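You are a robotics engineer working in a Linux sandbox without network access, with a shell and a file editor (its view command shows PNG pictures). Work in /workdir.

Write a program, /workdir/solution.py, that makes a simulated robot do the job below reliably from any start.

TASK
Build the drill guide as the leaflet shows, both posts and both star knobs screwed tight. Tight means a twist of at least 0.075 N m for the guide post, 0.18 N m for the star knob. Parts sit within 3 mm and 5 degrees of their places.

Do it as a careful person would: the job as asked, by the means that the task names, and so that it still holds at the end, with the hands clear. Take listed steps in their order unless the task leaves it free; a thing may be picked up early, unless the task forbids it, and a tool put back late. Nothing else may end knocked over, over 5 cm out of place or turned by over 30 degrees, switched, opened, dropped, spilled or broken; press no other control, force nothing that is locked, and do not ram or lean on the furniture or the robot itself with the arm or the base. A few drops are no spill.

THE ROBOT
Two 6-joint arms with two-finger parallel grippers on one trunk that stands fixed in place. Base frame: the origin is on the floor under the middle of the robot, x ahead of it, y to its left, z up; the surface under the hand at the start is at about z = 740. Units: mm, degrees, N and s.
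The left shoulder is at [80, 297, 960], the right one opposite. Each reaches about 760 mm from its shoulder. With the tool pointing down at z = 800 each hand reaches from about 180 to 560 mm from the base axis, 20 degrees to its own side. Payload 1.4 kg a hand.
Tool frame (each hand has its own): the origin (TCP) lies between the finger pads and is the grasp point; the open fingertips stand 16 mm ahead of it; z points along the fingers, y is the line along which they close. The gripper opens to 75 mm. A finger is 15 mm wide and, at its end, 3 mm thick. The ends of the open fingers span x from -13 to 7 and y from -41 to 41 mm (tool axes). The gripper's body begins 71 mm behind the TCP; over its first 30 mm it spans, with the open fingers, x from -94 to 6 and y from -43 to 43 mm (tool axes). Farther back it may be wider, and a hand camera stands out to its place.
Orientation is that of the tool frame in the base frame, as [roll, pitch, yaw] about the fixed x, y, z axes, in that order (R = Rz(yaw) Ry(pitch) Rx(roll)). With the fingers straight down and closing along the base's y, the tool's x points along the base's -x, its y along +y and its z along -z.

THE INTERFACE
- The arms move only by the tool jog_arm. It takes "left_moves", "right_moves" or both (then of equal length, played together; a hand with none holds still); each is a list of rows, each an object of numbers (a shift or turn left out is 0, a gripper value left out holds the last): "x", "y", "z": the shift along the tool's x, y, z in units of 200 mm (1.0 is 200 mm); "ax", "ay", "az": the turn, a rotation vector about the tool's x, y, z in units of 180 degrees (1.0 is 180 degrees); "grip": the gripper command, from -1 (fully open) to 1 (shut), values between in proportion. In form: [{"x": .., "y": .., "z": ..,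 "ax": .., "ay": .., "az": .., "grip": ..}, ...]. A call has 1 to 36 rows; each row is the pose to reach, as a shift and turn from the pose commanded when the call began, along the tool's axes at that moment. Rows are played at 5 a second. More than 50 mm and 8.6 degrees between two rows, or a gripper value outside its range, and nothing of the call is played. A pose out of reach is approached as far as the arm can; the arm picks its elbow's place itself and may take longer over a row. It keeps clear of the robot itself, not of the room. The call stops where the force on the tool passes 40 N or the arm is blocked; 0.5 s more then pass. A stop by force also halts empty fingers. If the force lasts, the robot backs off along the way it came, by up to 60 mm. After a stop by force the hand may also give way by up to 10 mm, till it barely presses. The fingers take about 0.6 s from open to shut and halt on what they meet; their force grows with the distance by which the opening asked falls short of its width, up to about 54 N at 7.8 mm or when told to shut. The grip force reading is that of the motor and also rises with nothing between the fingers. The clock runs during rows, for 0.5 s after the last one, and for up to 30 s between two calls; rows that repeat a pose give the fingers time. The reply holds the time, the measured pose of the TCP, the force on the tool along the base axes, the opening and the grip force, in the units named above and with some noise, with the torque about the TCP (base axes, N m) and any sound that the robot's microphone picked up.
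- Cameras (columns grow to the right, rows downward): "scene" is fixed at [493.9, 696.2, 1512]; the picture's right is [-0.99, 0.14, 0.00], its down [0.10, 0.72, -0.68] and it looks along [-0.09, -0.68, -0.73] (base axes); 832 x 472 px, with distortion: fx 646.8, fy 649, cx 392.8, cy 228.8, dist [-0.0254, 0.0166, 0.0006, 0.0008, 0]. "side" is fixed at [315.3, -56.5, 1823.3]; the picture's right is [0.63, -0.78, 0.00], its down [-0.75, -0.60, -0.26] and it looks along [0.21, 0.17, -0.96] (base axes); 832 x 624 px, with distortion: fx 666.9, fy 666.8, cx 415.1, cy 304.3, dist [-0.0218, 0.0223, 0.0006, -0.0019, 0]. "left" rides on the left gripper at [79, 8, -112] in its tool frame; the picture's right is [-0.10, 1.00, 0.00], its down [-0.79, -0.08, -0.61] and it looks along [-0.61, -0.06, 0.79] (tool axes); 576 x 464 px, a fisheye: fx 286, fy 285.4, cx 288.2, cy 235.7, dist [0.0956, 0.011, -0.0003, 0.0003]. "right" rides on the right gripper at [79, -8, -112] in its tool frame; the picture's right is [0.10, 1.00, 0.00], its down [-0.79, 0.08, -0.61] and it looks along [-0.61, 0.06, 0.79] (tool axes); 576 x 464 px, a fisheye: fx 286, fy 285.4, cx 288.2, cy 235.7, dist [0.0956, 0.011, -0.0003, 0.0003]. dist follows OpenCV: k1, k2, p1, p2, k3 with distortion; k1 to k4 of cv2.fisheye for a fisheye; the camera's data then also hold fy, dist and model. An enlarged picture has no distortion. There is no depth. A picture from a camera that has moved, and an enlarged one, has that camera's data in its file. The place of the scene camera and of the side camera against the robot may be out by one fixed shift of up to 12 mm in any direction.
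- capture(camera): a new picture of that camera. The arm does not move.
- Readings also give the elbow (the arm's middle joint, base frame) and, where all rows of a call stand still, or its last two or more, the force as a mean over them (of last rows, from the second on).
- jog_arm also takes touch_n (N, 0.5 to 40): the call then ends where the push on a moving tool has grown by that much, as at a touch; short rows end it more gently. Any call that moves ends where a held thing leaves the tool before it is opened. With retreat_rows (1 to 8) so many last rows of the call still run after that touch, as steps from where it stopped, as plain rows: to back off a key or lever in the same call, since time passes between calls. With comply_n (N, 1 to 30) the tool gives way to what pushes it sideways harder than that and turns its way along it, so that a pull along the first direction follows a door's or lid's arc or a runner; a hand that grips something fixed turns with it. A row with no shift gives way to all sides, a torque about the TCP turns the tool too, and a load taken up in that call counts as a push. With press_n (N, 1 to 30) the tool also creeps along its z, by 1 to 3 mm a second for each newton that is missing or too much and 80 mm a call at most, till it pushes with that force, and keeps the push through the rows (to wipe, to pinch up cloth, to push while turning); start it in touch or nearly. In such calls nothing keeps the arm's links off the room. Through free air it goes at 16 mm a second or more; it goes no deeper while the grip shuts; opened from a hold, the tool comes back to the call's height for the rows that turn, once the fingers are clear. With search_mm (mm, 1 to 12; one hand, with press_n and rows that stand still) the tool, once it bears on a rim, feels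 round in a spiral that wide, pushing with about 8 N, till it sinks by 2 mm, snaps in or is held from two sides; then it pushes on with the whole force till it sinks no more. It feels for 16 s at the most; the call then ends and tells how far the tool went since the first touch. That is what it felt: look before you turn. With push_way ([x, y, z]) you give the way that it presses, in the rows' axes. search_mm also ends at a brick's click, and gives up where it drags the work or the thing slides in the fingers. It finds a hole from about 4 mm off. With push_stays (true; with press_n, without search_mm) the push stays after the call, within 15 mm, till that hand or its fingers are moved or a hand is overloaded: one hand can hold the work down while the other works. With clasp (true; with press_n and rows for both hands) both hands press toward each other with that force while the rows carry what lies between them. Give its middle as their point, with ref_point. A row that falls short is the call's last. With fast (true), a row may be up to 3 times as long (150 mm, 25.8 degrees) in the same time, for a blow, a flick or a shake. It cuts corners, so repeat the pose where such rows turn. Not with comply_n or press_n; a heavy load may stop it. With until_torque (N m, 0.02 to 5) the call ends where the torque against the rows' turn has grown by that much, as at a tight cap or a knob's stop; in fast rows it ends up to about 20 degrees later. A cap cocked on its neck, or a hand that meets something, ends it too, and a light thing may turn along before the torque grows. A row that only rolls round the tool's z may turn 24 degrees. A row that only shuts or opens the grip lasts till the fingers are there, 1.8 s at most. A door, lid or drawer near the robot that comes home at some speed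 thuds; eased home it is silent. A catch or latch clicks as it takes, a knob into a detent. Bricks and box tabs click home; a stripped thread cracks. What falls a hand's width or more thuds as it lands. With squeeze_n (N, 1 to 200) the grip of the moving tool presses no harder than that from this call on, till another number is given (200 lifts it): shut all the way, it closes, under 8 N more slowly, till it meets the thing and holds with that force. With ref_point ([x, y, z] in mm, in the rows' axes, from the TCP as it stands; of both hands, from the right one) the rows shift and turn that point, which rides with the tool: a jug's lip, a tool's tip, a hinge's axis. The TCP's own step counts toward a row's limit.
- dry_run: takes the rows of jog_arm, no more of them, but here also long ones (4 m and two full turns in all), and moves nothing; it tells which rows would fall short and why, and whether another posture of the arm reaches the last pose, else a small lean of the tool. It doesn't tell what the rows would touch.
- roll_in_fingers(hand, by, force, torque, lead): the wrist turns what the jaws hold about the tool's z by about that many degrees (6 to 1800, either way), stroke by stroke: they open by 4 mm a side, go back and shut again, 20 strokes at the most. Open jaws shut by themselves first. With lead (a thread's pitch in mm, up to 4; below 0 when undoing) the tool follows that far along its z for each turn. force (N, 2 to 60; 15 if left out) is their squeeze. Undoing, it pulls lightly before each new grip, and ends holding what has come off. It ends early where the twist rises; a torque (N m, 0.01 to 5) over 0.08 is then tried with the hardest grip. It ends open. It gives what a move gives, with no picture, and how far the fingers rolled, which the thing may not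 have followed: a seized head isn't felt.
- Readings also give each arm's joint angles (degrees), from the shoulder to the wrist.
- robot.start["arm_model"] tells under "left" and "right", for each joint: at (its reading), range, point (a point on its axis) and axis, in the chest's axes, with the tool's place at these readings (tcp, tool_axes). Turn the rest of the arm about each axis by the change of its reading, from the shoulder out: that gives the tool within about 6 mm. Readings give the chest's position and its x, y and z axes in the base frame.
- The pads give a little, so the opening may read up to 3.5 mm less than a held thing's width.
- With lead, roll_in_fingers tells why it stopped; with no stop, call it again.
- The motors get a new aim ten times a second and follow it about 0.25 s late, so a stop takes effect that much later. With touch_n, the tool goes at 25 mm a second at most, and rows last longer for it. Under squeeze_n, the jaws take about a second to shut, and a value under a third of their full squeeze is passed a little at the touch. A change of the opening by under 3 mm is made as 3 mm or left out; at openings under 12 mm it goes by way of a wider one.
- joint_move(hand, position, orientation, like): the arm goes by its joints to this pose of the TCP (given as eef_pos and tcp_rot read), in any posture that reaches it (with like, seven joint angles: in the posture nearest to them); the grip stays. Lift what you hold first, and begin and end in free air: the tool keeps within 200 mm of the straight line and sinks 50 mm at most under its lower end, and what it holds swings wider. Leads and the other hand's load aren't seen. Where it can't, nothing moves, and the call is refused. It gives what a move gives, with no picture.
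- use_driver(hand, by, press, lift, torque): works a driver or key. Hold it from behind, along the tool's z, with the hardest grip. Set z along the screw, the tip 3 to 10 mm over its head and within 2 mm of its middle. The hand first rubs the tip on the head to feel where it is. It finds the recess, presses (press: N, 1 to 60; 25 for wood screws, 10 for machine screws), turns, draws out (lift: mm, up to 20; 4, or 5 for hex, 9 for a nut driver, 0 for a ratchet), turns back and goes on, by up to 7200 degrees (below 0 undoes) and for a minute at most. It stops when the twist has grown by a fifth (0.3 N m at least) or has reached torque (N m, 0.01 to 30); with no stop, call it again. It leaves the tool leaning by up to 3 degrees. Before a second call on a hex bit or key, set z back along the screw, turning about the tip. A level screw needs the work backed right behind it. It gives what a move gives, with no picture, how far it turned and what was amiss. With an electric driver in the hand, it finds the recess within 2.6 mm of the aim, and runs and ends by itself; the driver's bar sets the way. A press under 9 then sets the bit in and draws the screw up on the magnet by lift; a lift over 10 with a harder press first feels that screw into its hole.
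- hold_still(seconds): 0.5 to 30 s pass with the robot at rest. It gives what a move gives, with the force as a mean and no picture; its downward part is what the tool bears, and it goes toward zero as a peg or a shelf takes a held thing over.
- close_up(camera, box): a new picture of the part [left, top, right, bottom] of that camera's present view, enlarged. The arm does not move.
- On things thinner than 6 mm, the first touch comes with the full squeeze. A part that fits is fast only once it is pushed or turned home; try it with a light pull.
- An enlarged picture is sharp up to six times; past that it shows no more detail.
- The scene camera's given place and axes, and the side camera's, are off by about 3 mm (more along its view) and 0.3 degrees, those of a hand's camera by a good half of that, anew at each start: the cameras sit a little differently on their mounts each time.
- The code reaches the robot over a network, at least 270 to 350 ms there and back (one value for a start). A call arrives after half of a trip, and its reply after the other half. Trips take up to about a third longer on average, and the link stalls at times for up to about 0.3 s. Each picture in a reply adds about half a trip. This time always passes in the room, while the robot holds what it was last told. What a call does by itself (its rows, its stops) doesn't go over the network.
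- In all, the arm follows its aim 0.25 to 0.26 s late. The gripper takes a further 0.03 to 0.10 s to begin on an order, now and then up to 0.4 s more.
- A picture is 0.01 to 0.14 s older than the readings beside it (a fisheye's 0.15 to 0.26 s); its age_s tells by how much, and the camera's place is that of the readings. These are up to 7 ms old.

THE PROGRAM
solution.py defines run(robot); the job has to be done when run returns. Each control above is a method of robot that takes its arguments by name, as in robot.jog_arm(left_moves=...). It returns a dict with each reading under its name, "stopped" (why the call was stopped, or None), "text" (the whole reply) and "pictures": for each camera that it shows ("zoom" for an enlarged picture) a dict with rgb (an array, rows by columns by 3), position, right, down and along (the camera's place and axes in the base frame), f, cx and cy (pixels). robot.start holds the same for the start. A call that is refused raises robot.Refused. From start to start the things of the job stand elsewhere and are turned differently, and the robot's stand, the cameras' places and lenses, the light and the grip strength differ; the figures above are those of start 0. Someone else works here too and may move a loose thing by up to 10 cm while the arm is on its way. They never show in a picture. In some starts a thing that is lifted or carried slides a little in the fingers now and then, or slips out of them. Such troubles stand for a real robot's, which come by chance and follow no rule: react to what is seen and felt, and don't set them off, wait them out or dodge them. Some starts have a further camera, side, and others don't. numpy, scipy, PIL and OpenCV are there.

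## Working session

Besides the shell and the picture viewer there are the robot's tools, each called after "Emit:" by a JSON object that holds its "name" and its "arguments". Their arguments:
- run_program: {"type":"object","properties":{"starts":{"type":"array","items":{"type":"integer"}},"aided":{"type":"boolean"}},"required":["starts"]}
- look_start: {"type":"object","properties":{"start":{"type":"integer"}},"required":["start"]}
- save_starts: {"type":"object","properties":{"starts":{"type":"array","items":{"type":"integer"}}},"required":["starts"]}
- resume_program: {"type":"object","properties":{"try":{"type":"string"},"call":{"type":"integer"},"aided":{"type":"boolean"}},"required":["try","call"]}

Start 0 reads:
clock: 0.0
left_eef_pos: [304.6, 252.3, 1014.2]
left_tcp_rot: [179.8, 0.0, 179.9]
left_wrist_force: [0.1, -0.3, -0.2]
left_wrist_torque: [0.0, 0.03, 0.0]
left_finger_gap: 75.0
left_gripper_force: 0.0
left_joint angles: [9.5, 4.8, 0.0, 91.8, 83.3, 90.2, 9.4]
left_elbow: [102.2, 293.1, 1223.1]
right_eef_pos: [269.8, -40.2, 999.4]
right_tcp_rot: [179.5, -0.1, -179.9]
right_wrist_force: [0.0, -0.4, 0.2]
right_wrist_torque: [0.0, 0.0, 0.02]
right_finger_gap: 75.0
right_gripper_force: 0.0
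right_joint angles: [45.5, 20.4, 0.0, 76.0, 83.3, 89.6, 45.4]
right_elbow: [139.0, -220.1, 1207.1]
chest position: [0.1, 0.1, 960.0]
chest axes: [[1.0, 0.0, 0.0], [0.0, 1.0, 0.0], [0.0, 0.0, 1.0]]
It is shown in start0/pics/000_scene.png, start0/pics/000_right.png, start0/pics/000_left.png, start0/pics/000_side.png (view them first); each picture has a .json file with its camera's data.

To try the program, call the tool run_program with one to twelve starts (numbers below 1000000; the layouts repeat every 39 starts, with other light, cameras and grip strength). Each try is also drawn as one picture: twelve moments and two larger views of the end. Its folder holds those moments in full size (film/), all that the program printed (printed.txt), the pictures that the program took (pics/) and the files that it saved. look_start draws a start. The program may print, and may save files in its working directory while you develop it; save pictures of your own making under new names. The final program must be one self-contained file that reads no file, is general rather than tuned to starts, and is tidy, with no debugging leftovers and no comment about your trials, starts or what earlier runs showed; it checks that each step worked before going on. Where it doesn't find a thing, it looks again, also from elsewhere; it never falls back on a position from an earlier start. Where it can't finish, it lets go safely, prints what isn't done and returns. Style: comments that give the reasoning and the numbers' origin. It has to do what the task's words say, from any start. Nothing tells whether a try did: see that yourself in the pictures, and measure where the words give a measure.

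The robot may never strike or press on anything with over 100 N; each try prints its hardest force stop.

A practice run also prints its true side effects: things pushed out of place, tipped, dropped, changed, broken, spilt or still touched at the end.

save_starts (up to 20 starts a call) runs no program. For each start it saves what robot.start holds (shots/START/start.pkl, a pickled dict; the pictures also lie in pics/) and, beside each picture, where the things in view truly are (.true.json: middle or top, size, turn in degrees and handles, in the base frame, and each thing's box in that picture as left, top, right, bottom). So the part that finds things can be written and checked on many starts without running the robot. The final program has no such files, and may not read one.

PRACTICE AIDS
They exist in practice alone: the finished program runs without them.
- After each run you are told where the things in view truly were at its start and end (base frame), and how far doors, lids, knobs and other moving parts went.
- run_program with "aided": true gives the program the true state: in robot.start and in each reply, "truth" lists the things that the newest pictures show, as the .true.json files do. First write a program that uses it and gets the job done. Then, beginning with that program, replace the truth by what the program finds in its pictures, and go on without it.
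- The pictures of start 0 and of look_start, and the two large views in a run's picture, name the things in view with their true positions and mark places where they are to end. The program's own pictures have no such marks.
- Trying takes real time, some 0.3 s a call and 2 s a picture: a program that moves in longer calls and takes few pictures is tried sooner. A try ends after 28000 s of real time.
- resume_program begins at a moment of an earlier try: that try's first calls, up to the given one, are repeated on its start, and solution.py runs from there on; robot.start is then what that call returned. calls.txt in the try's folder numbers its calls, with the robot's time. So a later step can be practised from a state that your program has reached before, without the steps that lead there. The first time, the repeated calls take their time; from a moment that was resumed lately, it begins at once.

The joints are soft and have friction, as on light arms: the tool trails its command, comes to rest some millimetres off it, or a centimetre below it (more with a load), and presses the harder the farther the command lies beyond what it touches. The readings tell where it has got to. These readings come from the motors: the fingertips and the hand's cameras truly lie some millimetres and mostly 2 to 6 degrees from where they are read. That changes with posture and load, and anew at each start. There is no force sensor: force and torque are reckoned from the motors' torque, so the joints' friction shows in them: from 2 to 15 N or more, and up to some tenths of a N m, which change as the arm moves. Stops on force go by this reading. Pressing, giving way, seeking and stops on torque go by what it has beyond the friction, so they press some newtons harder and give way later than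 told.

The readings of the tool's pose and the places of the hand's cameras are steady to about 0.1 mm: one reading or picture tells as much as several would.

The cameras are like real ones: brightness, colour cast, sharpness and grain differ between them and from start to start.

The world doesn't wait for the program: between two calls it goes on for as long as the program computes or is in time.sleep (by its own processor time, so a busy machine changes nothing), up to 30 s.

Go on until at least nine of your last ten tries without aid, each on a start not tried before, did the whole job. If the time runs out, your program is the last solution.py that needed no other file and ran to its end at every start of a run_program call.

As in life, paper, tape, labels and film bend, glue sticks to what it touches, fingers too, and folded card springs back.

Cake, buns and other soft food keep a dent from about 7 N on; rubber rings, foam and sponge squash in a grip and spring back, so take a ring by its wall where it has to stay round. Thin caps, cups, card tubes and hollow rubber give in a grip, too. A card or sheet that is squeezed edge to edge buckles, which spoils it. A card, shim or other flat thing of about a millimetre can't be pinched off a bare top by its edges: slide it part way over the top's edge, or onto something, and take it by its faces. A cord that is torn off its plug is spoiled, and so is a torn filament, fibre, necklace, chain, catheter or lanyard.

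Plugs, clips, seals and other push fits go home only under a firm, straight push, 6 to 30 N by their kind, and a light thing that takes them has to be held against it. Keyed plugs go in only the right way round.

```bash
cd /workdir; ls -laR . | head -60; nproc; free -g; python3 -V; python3 -c "import cv2, scipy, numpy; print(cv2.__version__, scipy.__version__, numpy.__version__)"; pip list 2>/dev/null
```

```text
.:
total 16
drwxr-xr-x  4 agent agent 4096 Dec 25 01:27 .
drwxr-xr-x 22 root  root  4096 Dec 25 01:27 ..
drwxr-xr-x  2 agent agent 4096 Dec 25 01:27 pics
drwxr-xr-x  3 agent agent 4096 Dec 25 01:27 start0

./pics:
total 8
drwxr-xr-x 2 agent agent 4096 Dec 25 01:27 .
drwxr-xr-x 4 agent agent 4096 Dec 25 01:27 ..

./start0:
total 12
drwxr-xr-x 3 agent agent 4096 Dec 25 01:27 .
drwxr-xr-x 4 agent agent 4096 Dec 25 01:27 ..
drwxr-xr-x 2 agent agent 4096 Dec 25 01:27 pics

./start0/pics:
total 1864
drwxr-xr-x 2 agent agent   4096 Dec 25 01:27 .
drwxr-xr-x 3 agent agent   4096 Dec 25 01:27 ..
-rw-r--r-- 1 agent agent    269 Jan  1  1970 000_left.json
-rw-r--r-- 1 agent agent 309047 Jan  1  1970 000_left.png
-rw-r--r-- 1 agent agent    270 Jan  1  1970 000_right.json
-rw-r--r-- 1 agent agent 334761 Jan  1  1970 000_right.png
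-rw-r--r-- 1 agent agent    271 Jan  1  1970 000_scene.json
-rw-r--r-- 1 agent agent 523365 Jan  1  1970 000_scene.png
-rw-r--r-- 1 agent agent    274 Jan  1  1970 000_side.json
-rw-r--r-- 1 agent agent 712361 Jan  1  1970 000_side.png
2
               total        used        free      shared  buff/cache   available
Mem:               3           0           3           0           0           3
Swap:              0           0           0
Python 3.13.15
4.12.0 1.16.1 2.3.5
```

View /workdir/start0/pics/000_scene.png

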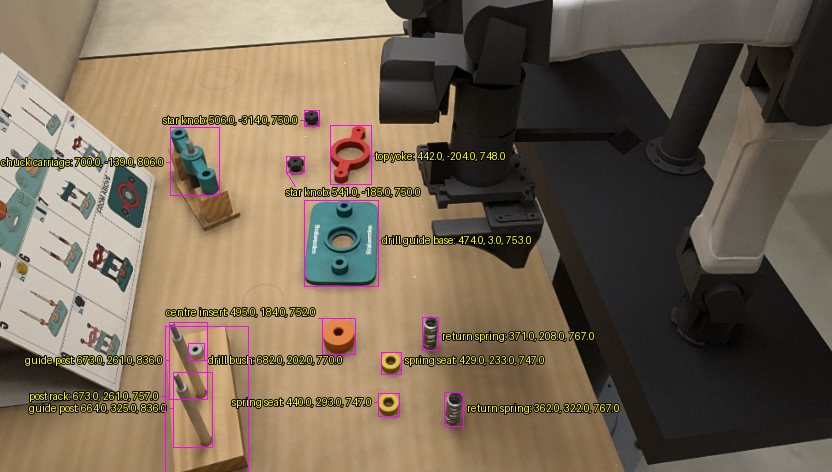

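View /workdir/start0/pics/000_side.png

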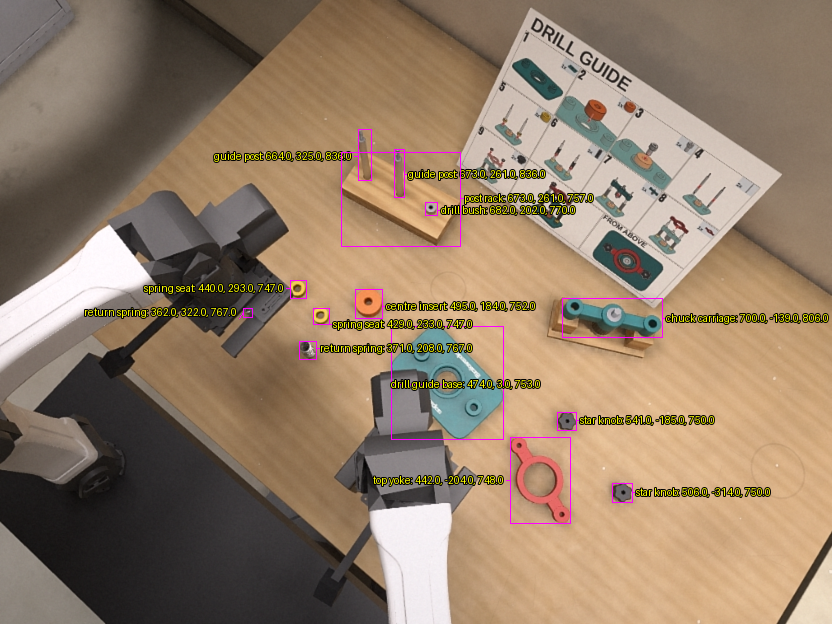

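View /workdir/start0/pics/000_left.png

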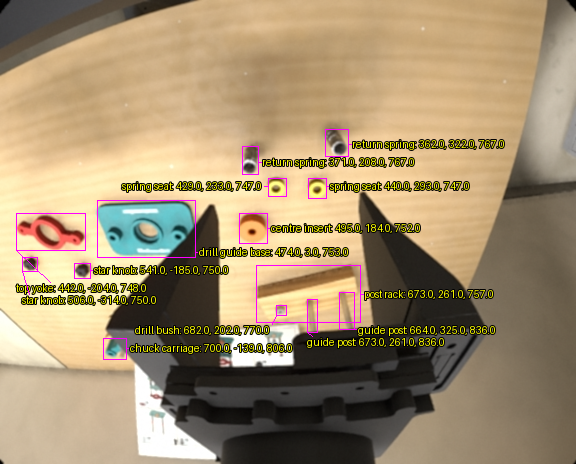

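View /workdir/start0/pics/000_right.png

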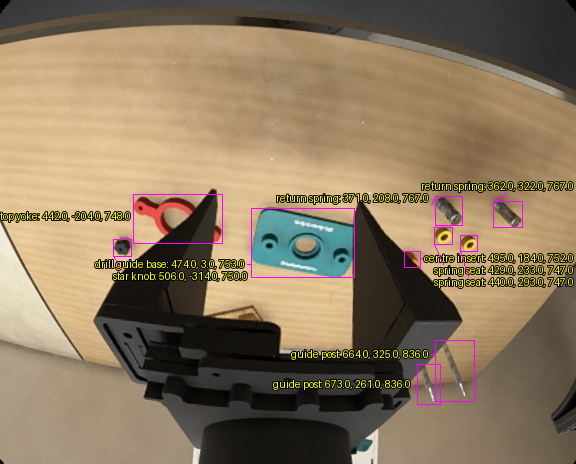

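Emit:
{"name": "save_starts", "arguments": {"starts": [0,1,2,3,4,5,6,7,8,9,10,11,12,13,14,15,16,17,18,19]}}

```text
shots/0: start.pkl, pics/000_scene.true.json, pics/000_right.true.json, pics/000_left.true.json, pics/000_side.true.json
shots/1: start.pkl, pics/000_scene.true.json, pics/000_right.true.json, pics/000_left.true.json, pics/000_side.true.json
shots/2: start.pkl, pics/000_scene.true.json, pics/000_right.true.json, pics/000_left.true.json, pics/000_side.true.json
shots/3: start.pkl, pics/000_scene.true.json, pics/000_right.true.json, pics/000_left.true.json, pics/000_side.true.json
shots/4: start.pkl, pics/000_scene.true.json, pics/000_right.true.json, pics/000_left.true.json, pics/000_side.true.json
shots/5: start.pkl, pics/000_scene.true.json, pics/000_right.true.json, pics/000_left.true.json, pics/000_side.true.json
shots/6: start.pkl, pics/000_scene.true.json, pics/000_right.true.json, pics/000_left.true.json, pics/000_side.true.json
shots/7: start.pkl, pics/000_scene.true.json, pics/000_right.true.json, pics/000_left.true.json, pics/000_side.true.json
shots/8: start.pkl, pics/000_scene.true.json, pics/000_right.true.json, pics/000_left.true.json, pics/000_side.true.json
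shots/9: start.pkl, pics/000_scene.true.json, pics/000_right.true.json, pics/000_left.true.json, pics/000_side.true.json
shots/10: start.pkl, pics/000_scene.true.json, pics/000_right.true.json, pics/000_left.true.json, pics/000_side.true.json
shots/11: start.pkl, pics/000_scene.true.json, pics/000_right.true.json, pics/000_left.true.json, pics/000_side.true.json
shots/12: start.pkl, pics/000_scene.true.json, pics/000_right.true.json, pics/000_left.true.json, pics/000_side.true.json
shots/13: start.pkl, pics/000_scene.true.json, pics/000_right.true.json, pics/000_left.true.json, pics/000_side.true.json
shots/14: start.pkl, pics/000_scene.true.json, pics/000_right.true.json, pics/000_left.true.json, pics/000_side.true.json
shots/15: start.pkl, pics/000_scene.true.json, pics/000_right.true.json, pics/000_left.true.json, pics/000_side.true.json
shots/16: start.pkl, pics/000_scene.true.json, pics/000_right.true.json, pics/000_left.true.json, pics/000_side.true.json
shots/17: start.pkl, pics/000_scene.true.json, pics/000_right.true.json, pics/000_left.true.json, pics/000_side.true.json
shots/18: start.pkl, pics/000_scene.true.json, pics/000_right.true.json, pics/000_left.true.json, pics/000_side.true.json
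shots/19: start.pkl, pics/000_scene.true.json, pics/000_right.true.json, pics/000_left.true.json, pics/000_side.true.json
```

Emit:
{"name": "save_starts", "arguments": {"starts": [20,21,22,23,24,25,26,27,28,29,30,31,32,33,34,35,36,37,38]}}

```text
shots/20: start.pkl, pics/000_scene.true.json, pics/000_right.true.json, pics/000_left.true.json, pics/000_side.true.json
shots/21: start.pkl, pics/000_scene.true.json, pics/000_right.true.json, pics/000_left.true.json, pics/000_side.true.json
shots/22: start.pkl, pics/000_scene.true.json, pics/000_right.true.json, pics/000_left.true.json, pics/000_side.true.json
shots/23: start.pkl, pics/000_scene.true.json, pics/000_right.true.json, pics/000_left.true.json, pics/000_side.true.json
shots/24: start.pkl, pics/000_scene.true.json, pics/000_right.true.json, pics/000_left.true.json, pics/000_side.true.json
shots/25: start.pkl, pics/000_scene.true.json, pics/000_right.true.json, pics/000_left.true.json, pics/000_side.true.json
shots/26: start.pkl, pics/000_scene.true.json, pics/000_right.true.json, pics/000_left.true.json, pics/000_side.true.json
shots/27: start.pkl, pics/000_scene.true.json, pics/000_right.true.json, pics/000_left.true.json, pics/000_side.true.json
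shots/28: start.pkl, pics/000_scene.true.json, pics/000_right.true.json, pics/000_left.true.json, pics/000_side.true.json
shots/29: start.pkl, pics/000_scene.true.json, pics/000_right.true.json, pics/000_left.true.json, pics/000_side.true.json
shots/30: start.pkl, pics/000_scene.true.json, pics/000_right.true.json, pics/000_left.true.json, pics/000_side.true.json
shots/31: start.pkl, pics/000_scene.true.json, pics/000_right.true.json, pics/000_left.true.json, pics/000_side.true.json
shots/32: start.pkl, pics/000_scene.true.json, pics/000_right.true.json, pics/000_left.true.json, pics/000_side.true.json
shots/33: start.pkl, pics/000_scene.true.json, pics/000_right.true.json, pics/000_left.true.json, pics/000_side.true.json
shots/34: start.pkl, pics/000_scene.true.json, pics/000_right.true.json, pics/000_left.true.json, pics/000_side.true.json
shots/35: start.pkl, pics/000_scene.true.json, pics/000_right.true.json, pics/000_left.true.json, pics/000_side.true.json
shots/36: start.pkl, pics/000_scene.true.json, pics/000_right.true.json, pics/000_left.true.json, pics/000_side.true.json
shots/37: start.pkl, pics/000_scene.true.json, pics/000_right.true.json, pics/000_left.true.json, pics/000_side.true.json
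shots/38: start.pkl, pics/000_scene.true.json, pics/000_right.true.json, pics/000_left.true.json, pics/000_side.true.json
```

```bash
cd /workdir; cat shots/0/pics/000_side.true.json; python3 -c "
import pickle
d=pickle.load(open('shots/0/start.pkl','rb'))
for k,v in d.items():
    if k=='pictures':
        for c,p in v.items(): print(c,{a:(b if a!='rgb' else b.shape) for a,b in p.items()})
    else: print(k,repr(v))
"
```

```text
{"time_s": 0.0, "things": [{"name": "drill guide base", "centre": [474.0, 3.0, 753.0], "size": [170.0, 110.0, 26.0], "yaw": -98.0, "tilt": 0, "foot_top_z": [740.0, 766.0], "box": [391, 326, 503, 439]}, {"name": "centre insert", "centre": [495.0, 184.0, 752.0], "size": [44.0, 43.0, 24.0], "yaw": -59.0, "tilt": 0, "foot_top_z": [740.0, 764.0], "box": [355, 289, 382, 318]}, {"name": "drill bush", "centre": [682.0, 202.0, 770.0], "size": [19.0, 18.0, 32.0], "yaw": -81.0, "tilt": 0, "foot_top_z": [754.0, 786.0], "box": [425, 202, 437, 215]}, {"name": "spring seat", "centre": [429.0, 233.0, 747.0], "size": [26.0, 25.0, 14.0], "yaw": -120.0, "tilt": 0, "foot_top_z": [740.0, 754.0], "box": [313, 308, 329, 324]}, {"name": "return spring", "centre": [371.0, 208.0, 767.0], "size": [20.0, 19.0, 55.0], "yaw": -65.0, "tilt": 0, "foot_top_z": [740.0, 795.0], "box": [299, 341, 316, 359]}, {"name": "spring seat", "centre": [440.0, 293.0, 747.0], "size": [26.0, 25.0, 14.0], "yaw": -62.0, "tilt": 0, "foot_top_z": [740.0, 754.0], "box": [290, 280, 306, 298]}, {"name": "return spring", "centre": [362.0, 322.0, 767.0], "size": [20.0, 19.0, 55.0], "yaw": -71.0, "tilt": 0, "foot_top_z": [740.0, 795.0], "box": [243, 308, 252, 317]}, {"name": "chuck carriage", "centre": [700.0, -139.0, 806.0], "size": [147.0, 36.0, 104.0], "yaw": -65.0, "tilt": 0, "foot_top_z": [754.0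, 858.0], "box": [562, 298, 662, 337]}, {"name": "top yoke", "centre": [442.0, -204.0, 748.0], "size": [145.0, 70.0, 16.0], "yaw": -111.0, "tilt": 0, "foot_top_z": [740.0, 756.0], "box": [510, 437, 570, 523]}, {"name": "guide post", "centre": [664.0, 325.0, 836.0], "size": [12.0, 12.0, 181.0], "yaw": 9.0, "tilt": 0, "foot_top_z": [746.0, 927.0], "box": [358, 129, 371, 180]}, {"name": "star knob", "centre": [541.0, -185.0, 750.0], "size": [29.0, 25.0, 20.0], "yaw": 31.0, "tilt": 0, "foot_top_z": [740.0, 760.0], "box": [557, 412, 576, 430]}, {"name": "guide post", "centre": [673.0, 261.0, 836.0], "size": [12.0, 12.0, 181.0], "yaw": 9.0, "tilt": 0, "foot_top_z": [746.0, 927.0], "box": [394, 149, 404, 197]}, {"name": "star knob", "centre": [506.0, -314.0, 750.0], "size": [29.0, 25.0, 20.0], "yaw": 0.0, "tilt": 0, "foot_top_z": [740.0, 760.0], "box": [612, 483, 632, 502]}, {"name": "post rack", "centre": [673.0, 261.0, 757.0], "size": [190.0, 80.0, 34.0], "yaw": -81.0, "tilt": 0, "foot_top_z": [740.0, 774.0], "box": [341, 152, 460, 246]}]}stopped None
text 'clock: 0.0\nleft_eef_pos: [304.6, 252.3, 1014.2]\nleft_tcp_rot: [179.8, 0.0, 179.9]\nleft_wrist_force: [0.1, -0.3, -0.2]\nleft_wrist_torque: [0.0, 0.03, 0.0]\nleft_finger_gap: 75.0\nleft_gripper_force: 0.0\nleft_joint angles: [9.5, 4.8, 0.0, 91.8, 83.3, 90.2, 9.4]\nleft_elbow: [102.2, 293.1, 1223.1]\nright_eef_pos: [269.8, -40.2, 999.4]\nright_tcp_rot: [179.5, -0.1, -179.9]\nright_wrist_force: [0.0, -0.4, 0.2]\nright_wrist_torque: [0.0, 0.0, 0.02]\nright_finger_gap: 75.0\nright_gripper_force: 0.0\nright_joint angles: [45.5, 20.4, 0.0, 76.0, 83.3, 89.6, 45.4]\nright_elbow: [139.0, -220.1, 1207.1]\nchest position: [0.1, 0.1, 960.0]\nchest axes: [[1.0, 0.0, 0.0], [0.0, 1.0, 0.0], [0.0, 0.0, 1.0]]'
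clock 0.0
left_eef_pos [304.6, 252.3, 1014.2]
left_tcp_rot [179.8, 0.0, 179.9]
left_wrist_force [0.1, -0.3, -0.2]
left_wrist_torque [0.0, 0.03, 0.0]
left_finger_gap 75.0
left_gripper_force 0.0
left_joint angles [9.5, 4.8, 0.0, 91.8, 83.3, 90.2, 9.4]
left_elbow [102.2, 293.1, 1223.1]
right_eef_pos [269.8, -40.2, 999.4]
right_tcp_rot [179.5, -0.1, -179.9]
right_wrist_force [0.0, -0.4, 0.2]
right_wrist_torque [0.0, 0.0, 0.02]
right_finger_gap 75.0
right_gripper_force 0.0
right_joint angles [45.5, 20.4, 0.0, 76.0, 83.3, 89.6, 45.4]
right_elbow [139.0, -220.1, 1207.1]
chest position [0.1, 0.1, 960.0]
chest axes [[1.0, 0.0, 0.0], [0.0, 1.0, 0.0], [0.0, 0.0, 1.0]]
scene {'position': array([ 493.9,  696.2, 1512. ]), 'right': array([-0.9906,  0.1366,  0.    ]), 'down': array([ 0.1   ,  0.7248, -0.6816]), 'along': array([-0.0931, -0.6752, -0.7317]), 'f': 646.8, 'cx': 392.8, 'cy': 228.8, 'fy': 649.0, 'dist': array([-0.0254,  0.0166,  0.0006,  0.0008,  0.    ]), 'model': 'radial', 'age_s': 0.063, 'rgb': (472, 832, 3)}
right {'position': array([ 191.9,  -49. , 1111.9]), 'right': array([-0.0992,  0.995 ,  0.0083]), 'down': array([0.7878, 0.0734, 0.6115]), 'along': array([ 0.6078,  0.0672, -0.7912]), 'f': 286.0, 'cx': 288.2, 'cy': 235.7, 'fy': 285.4, 'dist': array([ 0.0956,  0.011 , -0.0003,  0.0003]), 'model': 'fisheye', 'age_s': 0.242, 'rgb': (464, 576, 3)}
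left {'position': array([ 225.2,  260.1, 1126.2]), 'right': array([0.0992, 0.9951, 0.0035]), 'down': array([ 0.7861, -0.0805,  0.6127]), 'along': array([ 0.61  , -0.058 , -0.7902]), 'f': 286.0, 'cx': 288.2, 'cy': 235.7, 'fy': 285.4, 'dist': array([ 0.0956,  0.011 , -0.0003,  0.0003]), 'model': 'fisheye', 'age_s': 0.229, 'rgb': (464, 576, 3)}
side {'position': array([ 315.3,  -56.5, 1823.3]), 'right': array([ 0.6262, -0.7796,  0.    ]), 'down': array([-0.7519, -0.604 , -0.2644]), 'along': array([ 0.2061,  0.1656, -0.9644]), 'f': 666.9, 'cx': 415.1, 'cy': 304.3, 'fy': 666.8, 'dist': array([-0.0218,  0.0223,  0.0006, -0.0019,  0.    ]), 'model': 'radial', 'age_s': 0.042, 'rgb': (624, 832, 3)}
arm_model {'left': {'at': [9.52, 4.81, 0.0, 91.85, 83.34, 90.2, 9.43], 'range': [[-148.0, 173.0], [-88.0, 118.0], [0.0, 0.0], [2.0, 175.0], [-88.0, 88.0], [2.0, 178.0], [-118.0, 118.0]], 'point': [[60.0, 300.0, -40.9], [79.7, 296.7, 0.0], [79.7, 296.7, 0.0], [101.5, 293.0, 263.1], [348.4, 251.6, 294.3], [387.4, 245.1, 220.3], [348.4, 251.7, 185.0]], 'axis': [[0.0, 0.0, -1.0], [0.1654, 0.9862, 0.0], [0.0, 0.0, 0.0], [0.1654, 0.9862, 0.0], [0.1654, 0.9862, 0.0], [0.9862, -0.1654, 0.0002], [-0.0007, -0.0033, 1.0]], 'slides': [False, False, False, False, False, False, False], 'tcp': [304.5, 252.2, 53.9], 'tool_axes': [[-1.0, 0.0017, -0.0007], [0.0017, 1.0, 0.0033], [0.0007, 0.0033, -1.0]]}, 'right': {'at': [45.48, 20.43, 0.0, 76.03, 83.31, 89.59, 45.38], 'range': [[-148.0, 173.0], [-88.0, 118.0], [0.0, 0.0], [2.0, 175.0], [-88.0, 88.0], [2.0, 178.0], [-118.0, 118.0]], 'point': [[60.0, -300.0, -40.9], [74.0, -285.7, 0.0], [74.0, -285.7, 0.0], [138.6, -220.0, 247.4], [314.0, -41.6, 279.4], [341.9, -13.3, 205.6], [314.2, -41.1, 170.2]], 'axis': [[0.0, 0.0, 1.0], [-0.7131, 0.7011, 0.0], [0.0,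 0.0, 0.0], [-0.7131, 0.7011, 0.0], [-0.7131, 0.7011, 0.0], [-0.7011, -0.713, -0.004], [-0.0023, 0.0079, -1.0]], 'slides': [False, False, False, False, False, False, False], 'tcp': [269.9, -40.2, 39.3], 'tool_axes': [[-1.0, -0.0018, 0.0023], [-0.0017, 1.0, 0.0079], [-0.0023, 0.0079, -1.0]]}}
```

```bash
cd /workdir; cat > solution.py <<'EOF'
import numpy as np
from PIL import Image
def run(robot):
    def cu(cam, box, name):
        r = robot.close_up(camera=cam, box=box)
        print(name, r['text'][:300], list(r['pictures']))
        p = r['pictures']['zoom']
        print({k:(v if k!='rgb' else v.shape) for k,v in p.items()})
        Image.fromarray(p['rgb']).save(name+'.png')
    cu('side',[450,0,790,310],'leaf_all')
    cu('side',[480,40,650,170],'leaf_a')
    cu('side',[600,100,770,230],'leaf_b')
    cu('side',[450,100,620,230],'leaf_c')
    cu('side',[560,170,730,300],'leaf_d')
    cu('scene',[290,190,400,300],'base')
    cu('scene',[150,115,260,235],'carr')
    cu('scene',[150,310,270,470],'rack')
    cu('scene',[310,305,480,440],'small')
    cu('scene',[275,100,385,195],'yoke')
    cu('side',[540,280,680,370],'carr2')
    cu('side',[330,120,470,250],'rack2')
    cu('side',[500,400,640,530],'yoke2')
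EOF
```

```text
(no output)
```

Emit:
{"name": "run_program", "arguments": {"starts": [0], "aided": true}}

```text
start 0: the program ran to its end; ended at 9 s after 13 calls; force stops 0; side effects: none; picture: runs/003_start0/film.png
truly, at the start (base frame, mm): drill guide base middle [474.0, 3.0, 753.0], turned -98.0 degrees; centre insert middle [495.0, 184.0, 752.0], turned -59.0 degrees; drill bush middle [682.0, 202.0, 770.0], turned -81.0 degrees; spring seat middle [429.0, 233.0, 747.0], turned -120.0 degrees; return spring middle [371.0, 208.0, 767.0], turned -65.0 degrees; spring seat middle [440.0, 293.0, 747.0], turned -62.0 degrees; return spring middle [362.0, 322.0, 767.0], turned -71.0 degrees; chuck carriage middle [700.0, -139.0, 806.0], turned -65.0 degrees; top yoke middle [442.0, -204.0, 748.0], turned -111.0 degrees; guide post middle [664.0, 325.0, 836.0], turned 9.0 degrees; star knob middle [541.0, -185.0, 750.0], turned 31.0 degrees; guide post middle [673.0, 261.0, 836.0], turned 9.0 degrees; star knob middle [506.0, -314.0, 750.0], turned 0.0 degrees; post rack middle [673.0, 261.0, 757.0], turned -81.0 degrees
truly, at the end (base frame, mm): drill guide base middle [474.0, 3.0, 753.0], turned -98.0 degrees; centre insert middle [495.0, 184.0, 752.0], turned -59.0 degrees; drill bush middle [682.0, 202.0, 770.0], turned -81.0 degrees; spring seat middle [429.0, 233.0, 747.0], turned -120.0 degrees; return spring middle [371.0, 208.0, 767.0], turned -65.0 degrees; spring seat middle [440.0, 293.0, 747.0], turned -62.0 degrees; return spring middle [362.0, 322.0, 767.0], turned -71.0 degrees; chuck carriage middle [700.0, -139.0, 806.0], turned -65.0 degrees; top yoke middle [442.0, -204.0, 748.0], turned -111.0 degrees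; guide post middle [664.0, 325.0, 836.0], turned 9.0 degrees; star knob middle [541.0, -185.0, 750.0], turned 31.0 degrees; guide post middle [673.0, 261.0, 836.0], turned 9.0 degrees; star knob middle [506.0, -314.0, 750.0], turned 0.0 degrees; post rack middle [673.0, 261.0, 757.0], turned -81.0 degrees
 own ['zoom']
{'position': array([ 493.9,  696.2, 1512. ]), 'right': array([-0.9906,  0.1366,  0.    ]), 'down': array([ 0.1   ,  0.7248, -0.6816]), 'along': array([-0.0931, -0.6752, -0.7317]), 'f': 2790.5, 'cx': 622.3, 'cy': 167.0, 'age_s': 0.049, 'rgb': (474, 832, 3)}
carr 3.94 times; it has an f, cx and cy of its own ['zoom']
{'position': array([ 493.9,  696.2, 1512. ]), 'right': array([-0.9906,  0.1366,  0.    ]), 'down': array([ 0.1   ,  0.7248, -0.6816]), 'along': array([-0.0931, -0.6752, -0.7317]), 'f': 2549.1, 'cx': 1158.8, 'cy': 449.1, 'age_s': 0.096, 'rgb': (474, 832, 3)}
rack 2.95 times; it has an f, cx and cy of its own ['zoom']
{'position': array([ 493.9,  696.2, 1512. ]), 'right': array([-0.9906,  0.1366,  0.    ]), 'down': array([ 0.1   ,  0.7248, -0.6816]), 'along': array([-0.0931, -0.6752, -0.7317]), 'f': 1906.1, 'cx': 957.2, 'cy': -238.8, 'age_s': 0.066, 'rgb': (474, 832, 3)}
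small 3.51 times; it has an f, cx and cy of its own ['zoom']
{'position': array([ 493.9,  696.2, 1512. ]), 'right': array([-0.9906,  0.1366,  0.    ]), 'down': array([ 0.1   ,  0.7248, -0.6816]), 'along': array([-0.0931, -0.6752, -0.7317]), 'f': 2268.6, 'cx': 408.4, 'cy': -266.4, 'age_s': 0.056, 'rgb': (474, 832, 3)}
yoke 4.99 times; it has an f, cx and cy of its own ['zoom']
{'position': array([ 493.9,  696.2, 1512. ]), 'right': array([-0.9906,  0.1366,  0.    ]), 'down': array([ 0.1   ,  0.7248, -0.6816]), 'along': array([-0.0931, -0.6752, -0.7317]), 'f': 3224.5, 'cx': 729.7, 'cy': 641.3, 'age_s': 0.056, 'rgb': (474, 832, 3)}
carr2 5.89 times; it has an f, cx and cy of its own ['zoom']
{'position': array([ 315.3,  -56.5, 1823.3]), 'right': array([ 0.6262, -0.7796,  0.    ]), 'down': array([-0.7519, -0.604 , -0.2644]), 'along': array([ 0.2061,  0.1656, -0.9644]), 'f': 3930.9, 'cx': -737.7, 'cy': 191.3, 'age_s': 0.092, 'rgb': (627, 832, 3)}
rack2 4.81 times; it has an f, cx and cy of its own ['zoom']
{'position': array([ 315.3,  -56.5, 1823.3]), 'right': array([ 0.6262, -0.7796,  0.    ]), 'down': array([-0.7519, -0.604 , -0.2644]), 'along': array([ 0.2061,  0.1656, -0.9644]), 'f': 3205.0, 'cx': 487.9, 'cy': 888.1, 'age_s': 0.095, 'rgb': (627, 832, 3)}
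yoke2 4.79 times; it has an f, cx and cy of its own ['zoom']
{'position': array([ 315.3,  -56.5, 1823.3]), 'right': array([ 0.6262, -0.7796,  0.    ]), 'down': array([-0.7519, -0.604 , -0.2644]), 'along': array([ 0.2061,  0.1656, -0.9644]), 'f': 3197.0, 'cx': -330.2, 'cy': -459.5, 'age_s': 0.072, 'rgb': (627, 832, 3)}
```

```bash
cd /workdir; ls -R runs/003_start0; cat runs/003_start0/calls.txt
```

```text
runs/003_start0:
base.png
calls.txt
carr.png
carr2.png
film
film.png
leaf_a.png
leaf_all.png
leaf_b.png
leaf_c.png
leaf_d.png
pics
printed.txt
rack.png
rack2.png
small.png
solution.py
yoke.png
yoke2.png

runs/003_start0/film:
00_0s.png
01_0s.png
02_0s.png
03_6s.png
04_6s.png
05_6s.png
06_6s.png
07_6s.png
08_6s.png
09_9s.png
10_9s.png
11_9s.png

runs/003_start0/pics:
000_left.json
000_left.png
000_right.json
000_right.png
000_scene.json
000_scene.png
000_side.json
000_side.png
001_zoom.json
001_zoom.png
002_zoom.json
002_zoom.png
003_zoom.json
003_zoom.png
004_zoom.json
004_zoom.png
005_zoom.json
005_zoom.png
006_zoom.json
006_zoom.png
007_zoom.json
007_zoom.png
008_zoom.json
008_zoom.png
009_zoom.json
009_zoom.png
011_zoom.json
011_zoom.png
012_zoom.json
012_zoom.png
013_zoom.json
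013_zoom.png
014_zoom.json
014_zoom.png
1 0.2 s close_up
2 0.9 s close_up
3 1.6 s close_up
4 2.3 s close_up
5 3.0 s close_up
6 3.7 s close_up
7 4.3 s close_up
8 5.0 s close_up
9 5.6 s close_up
10 6.3 s close_up
11 7.0 s close_up
12 7.7 s close_up
13 8.5 s close_up
```

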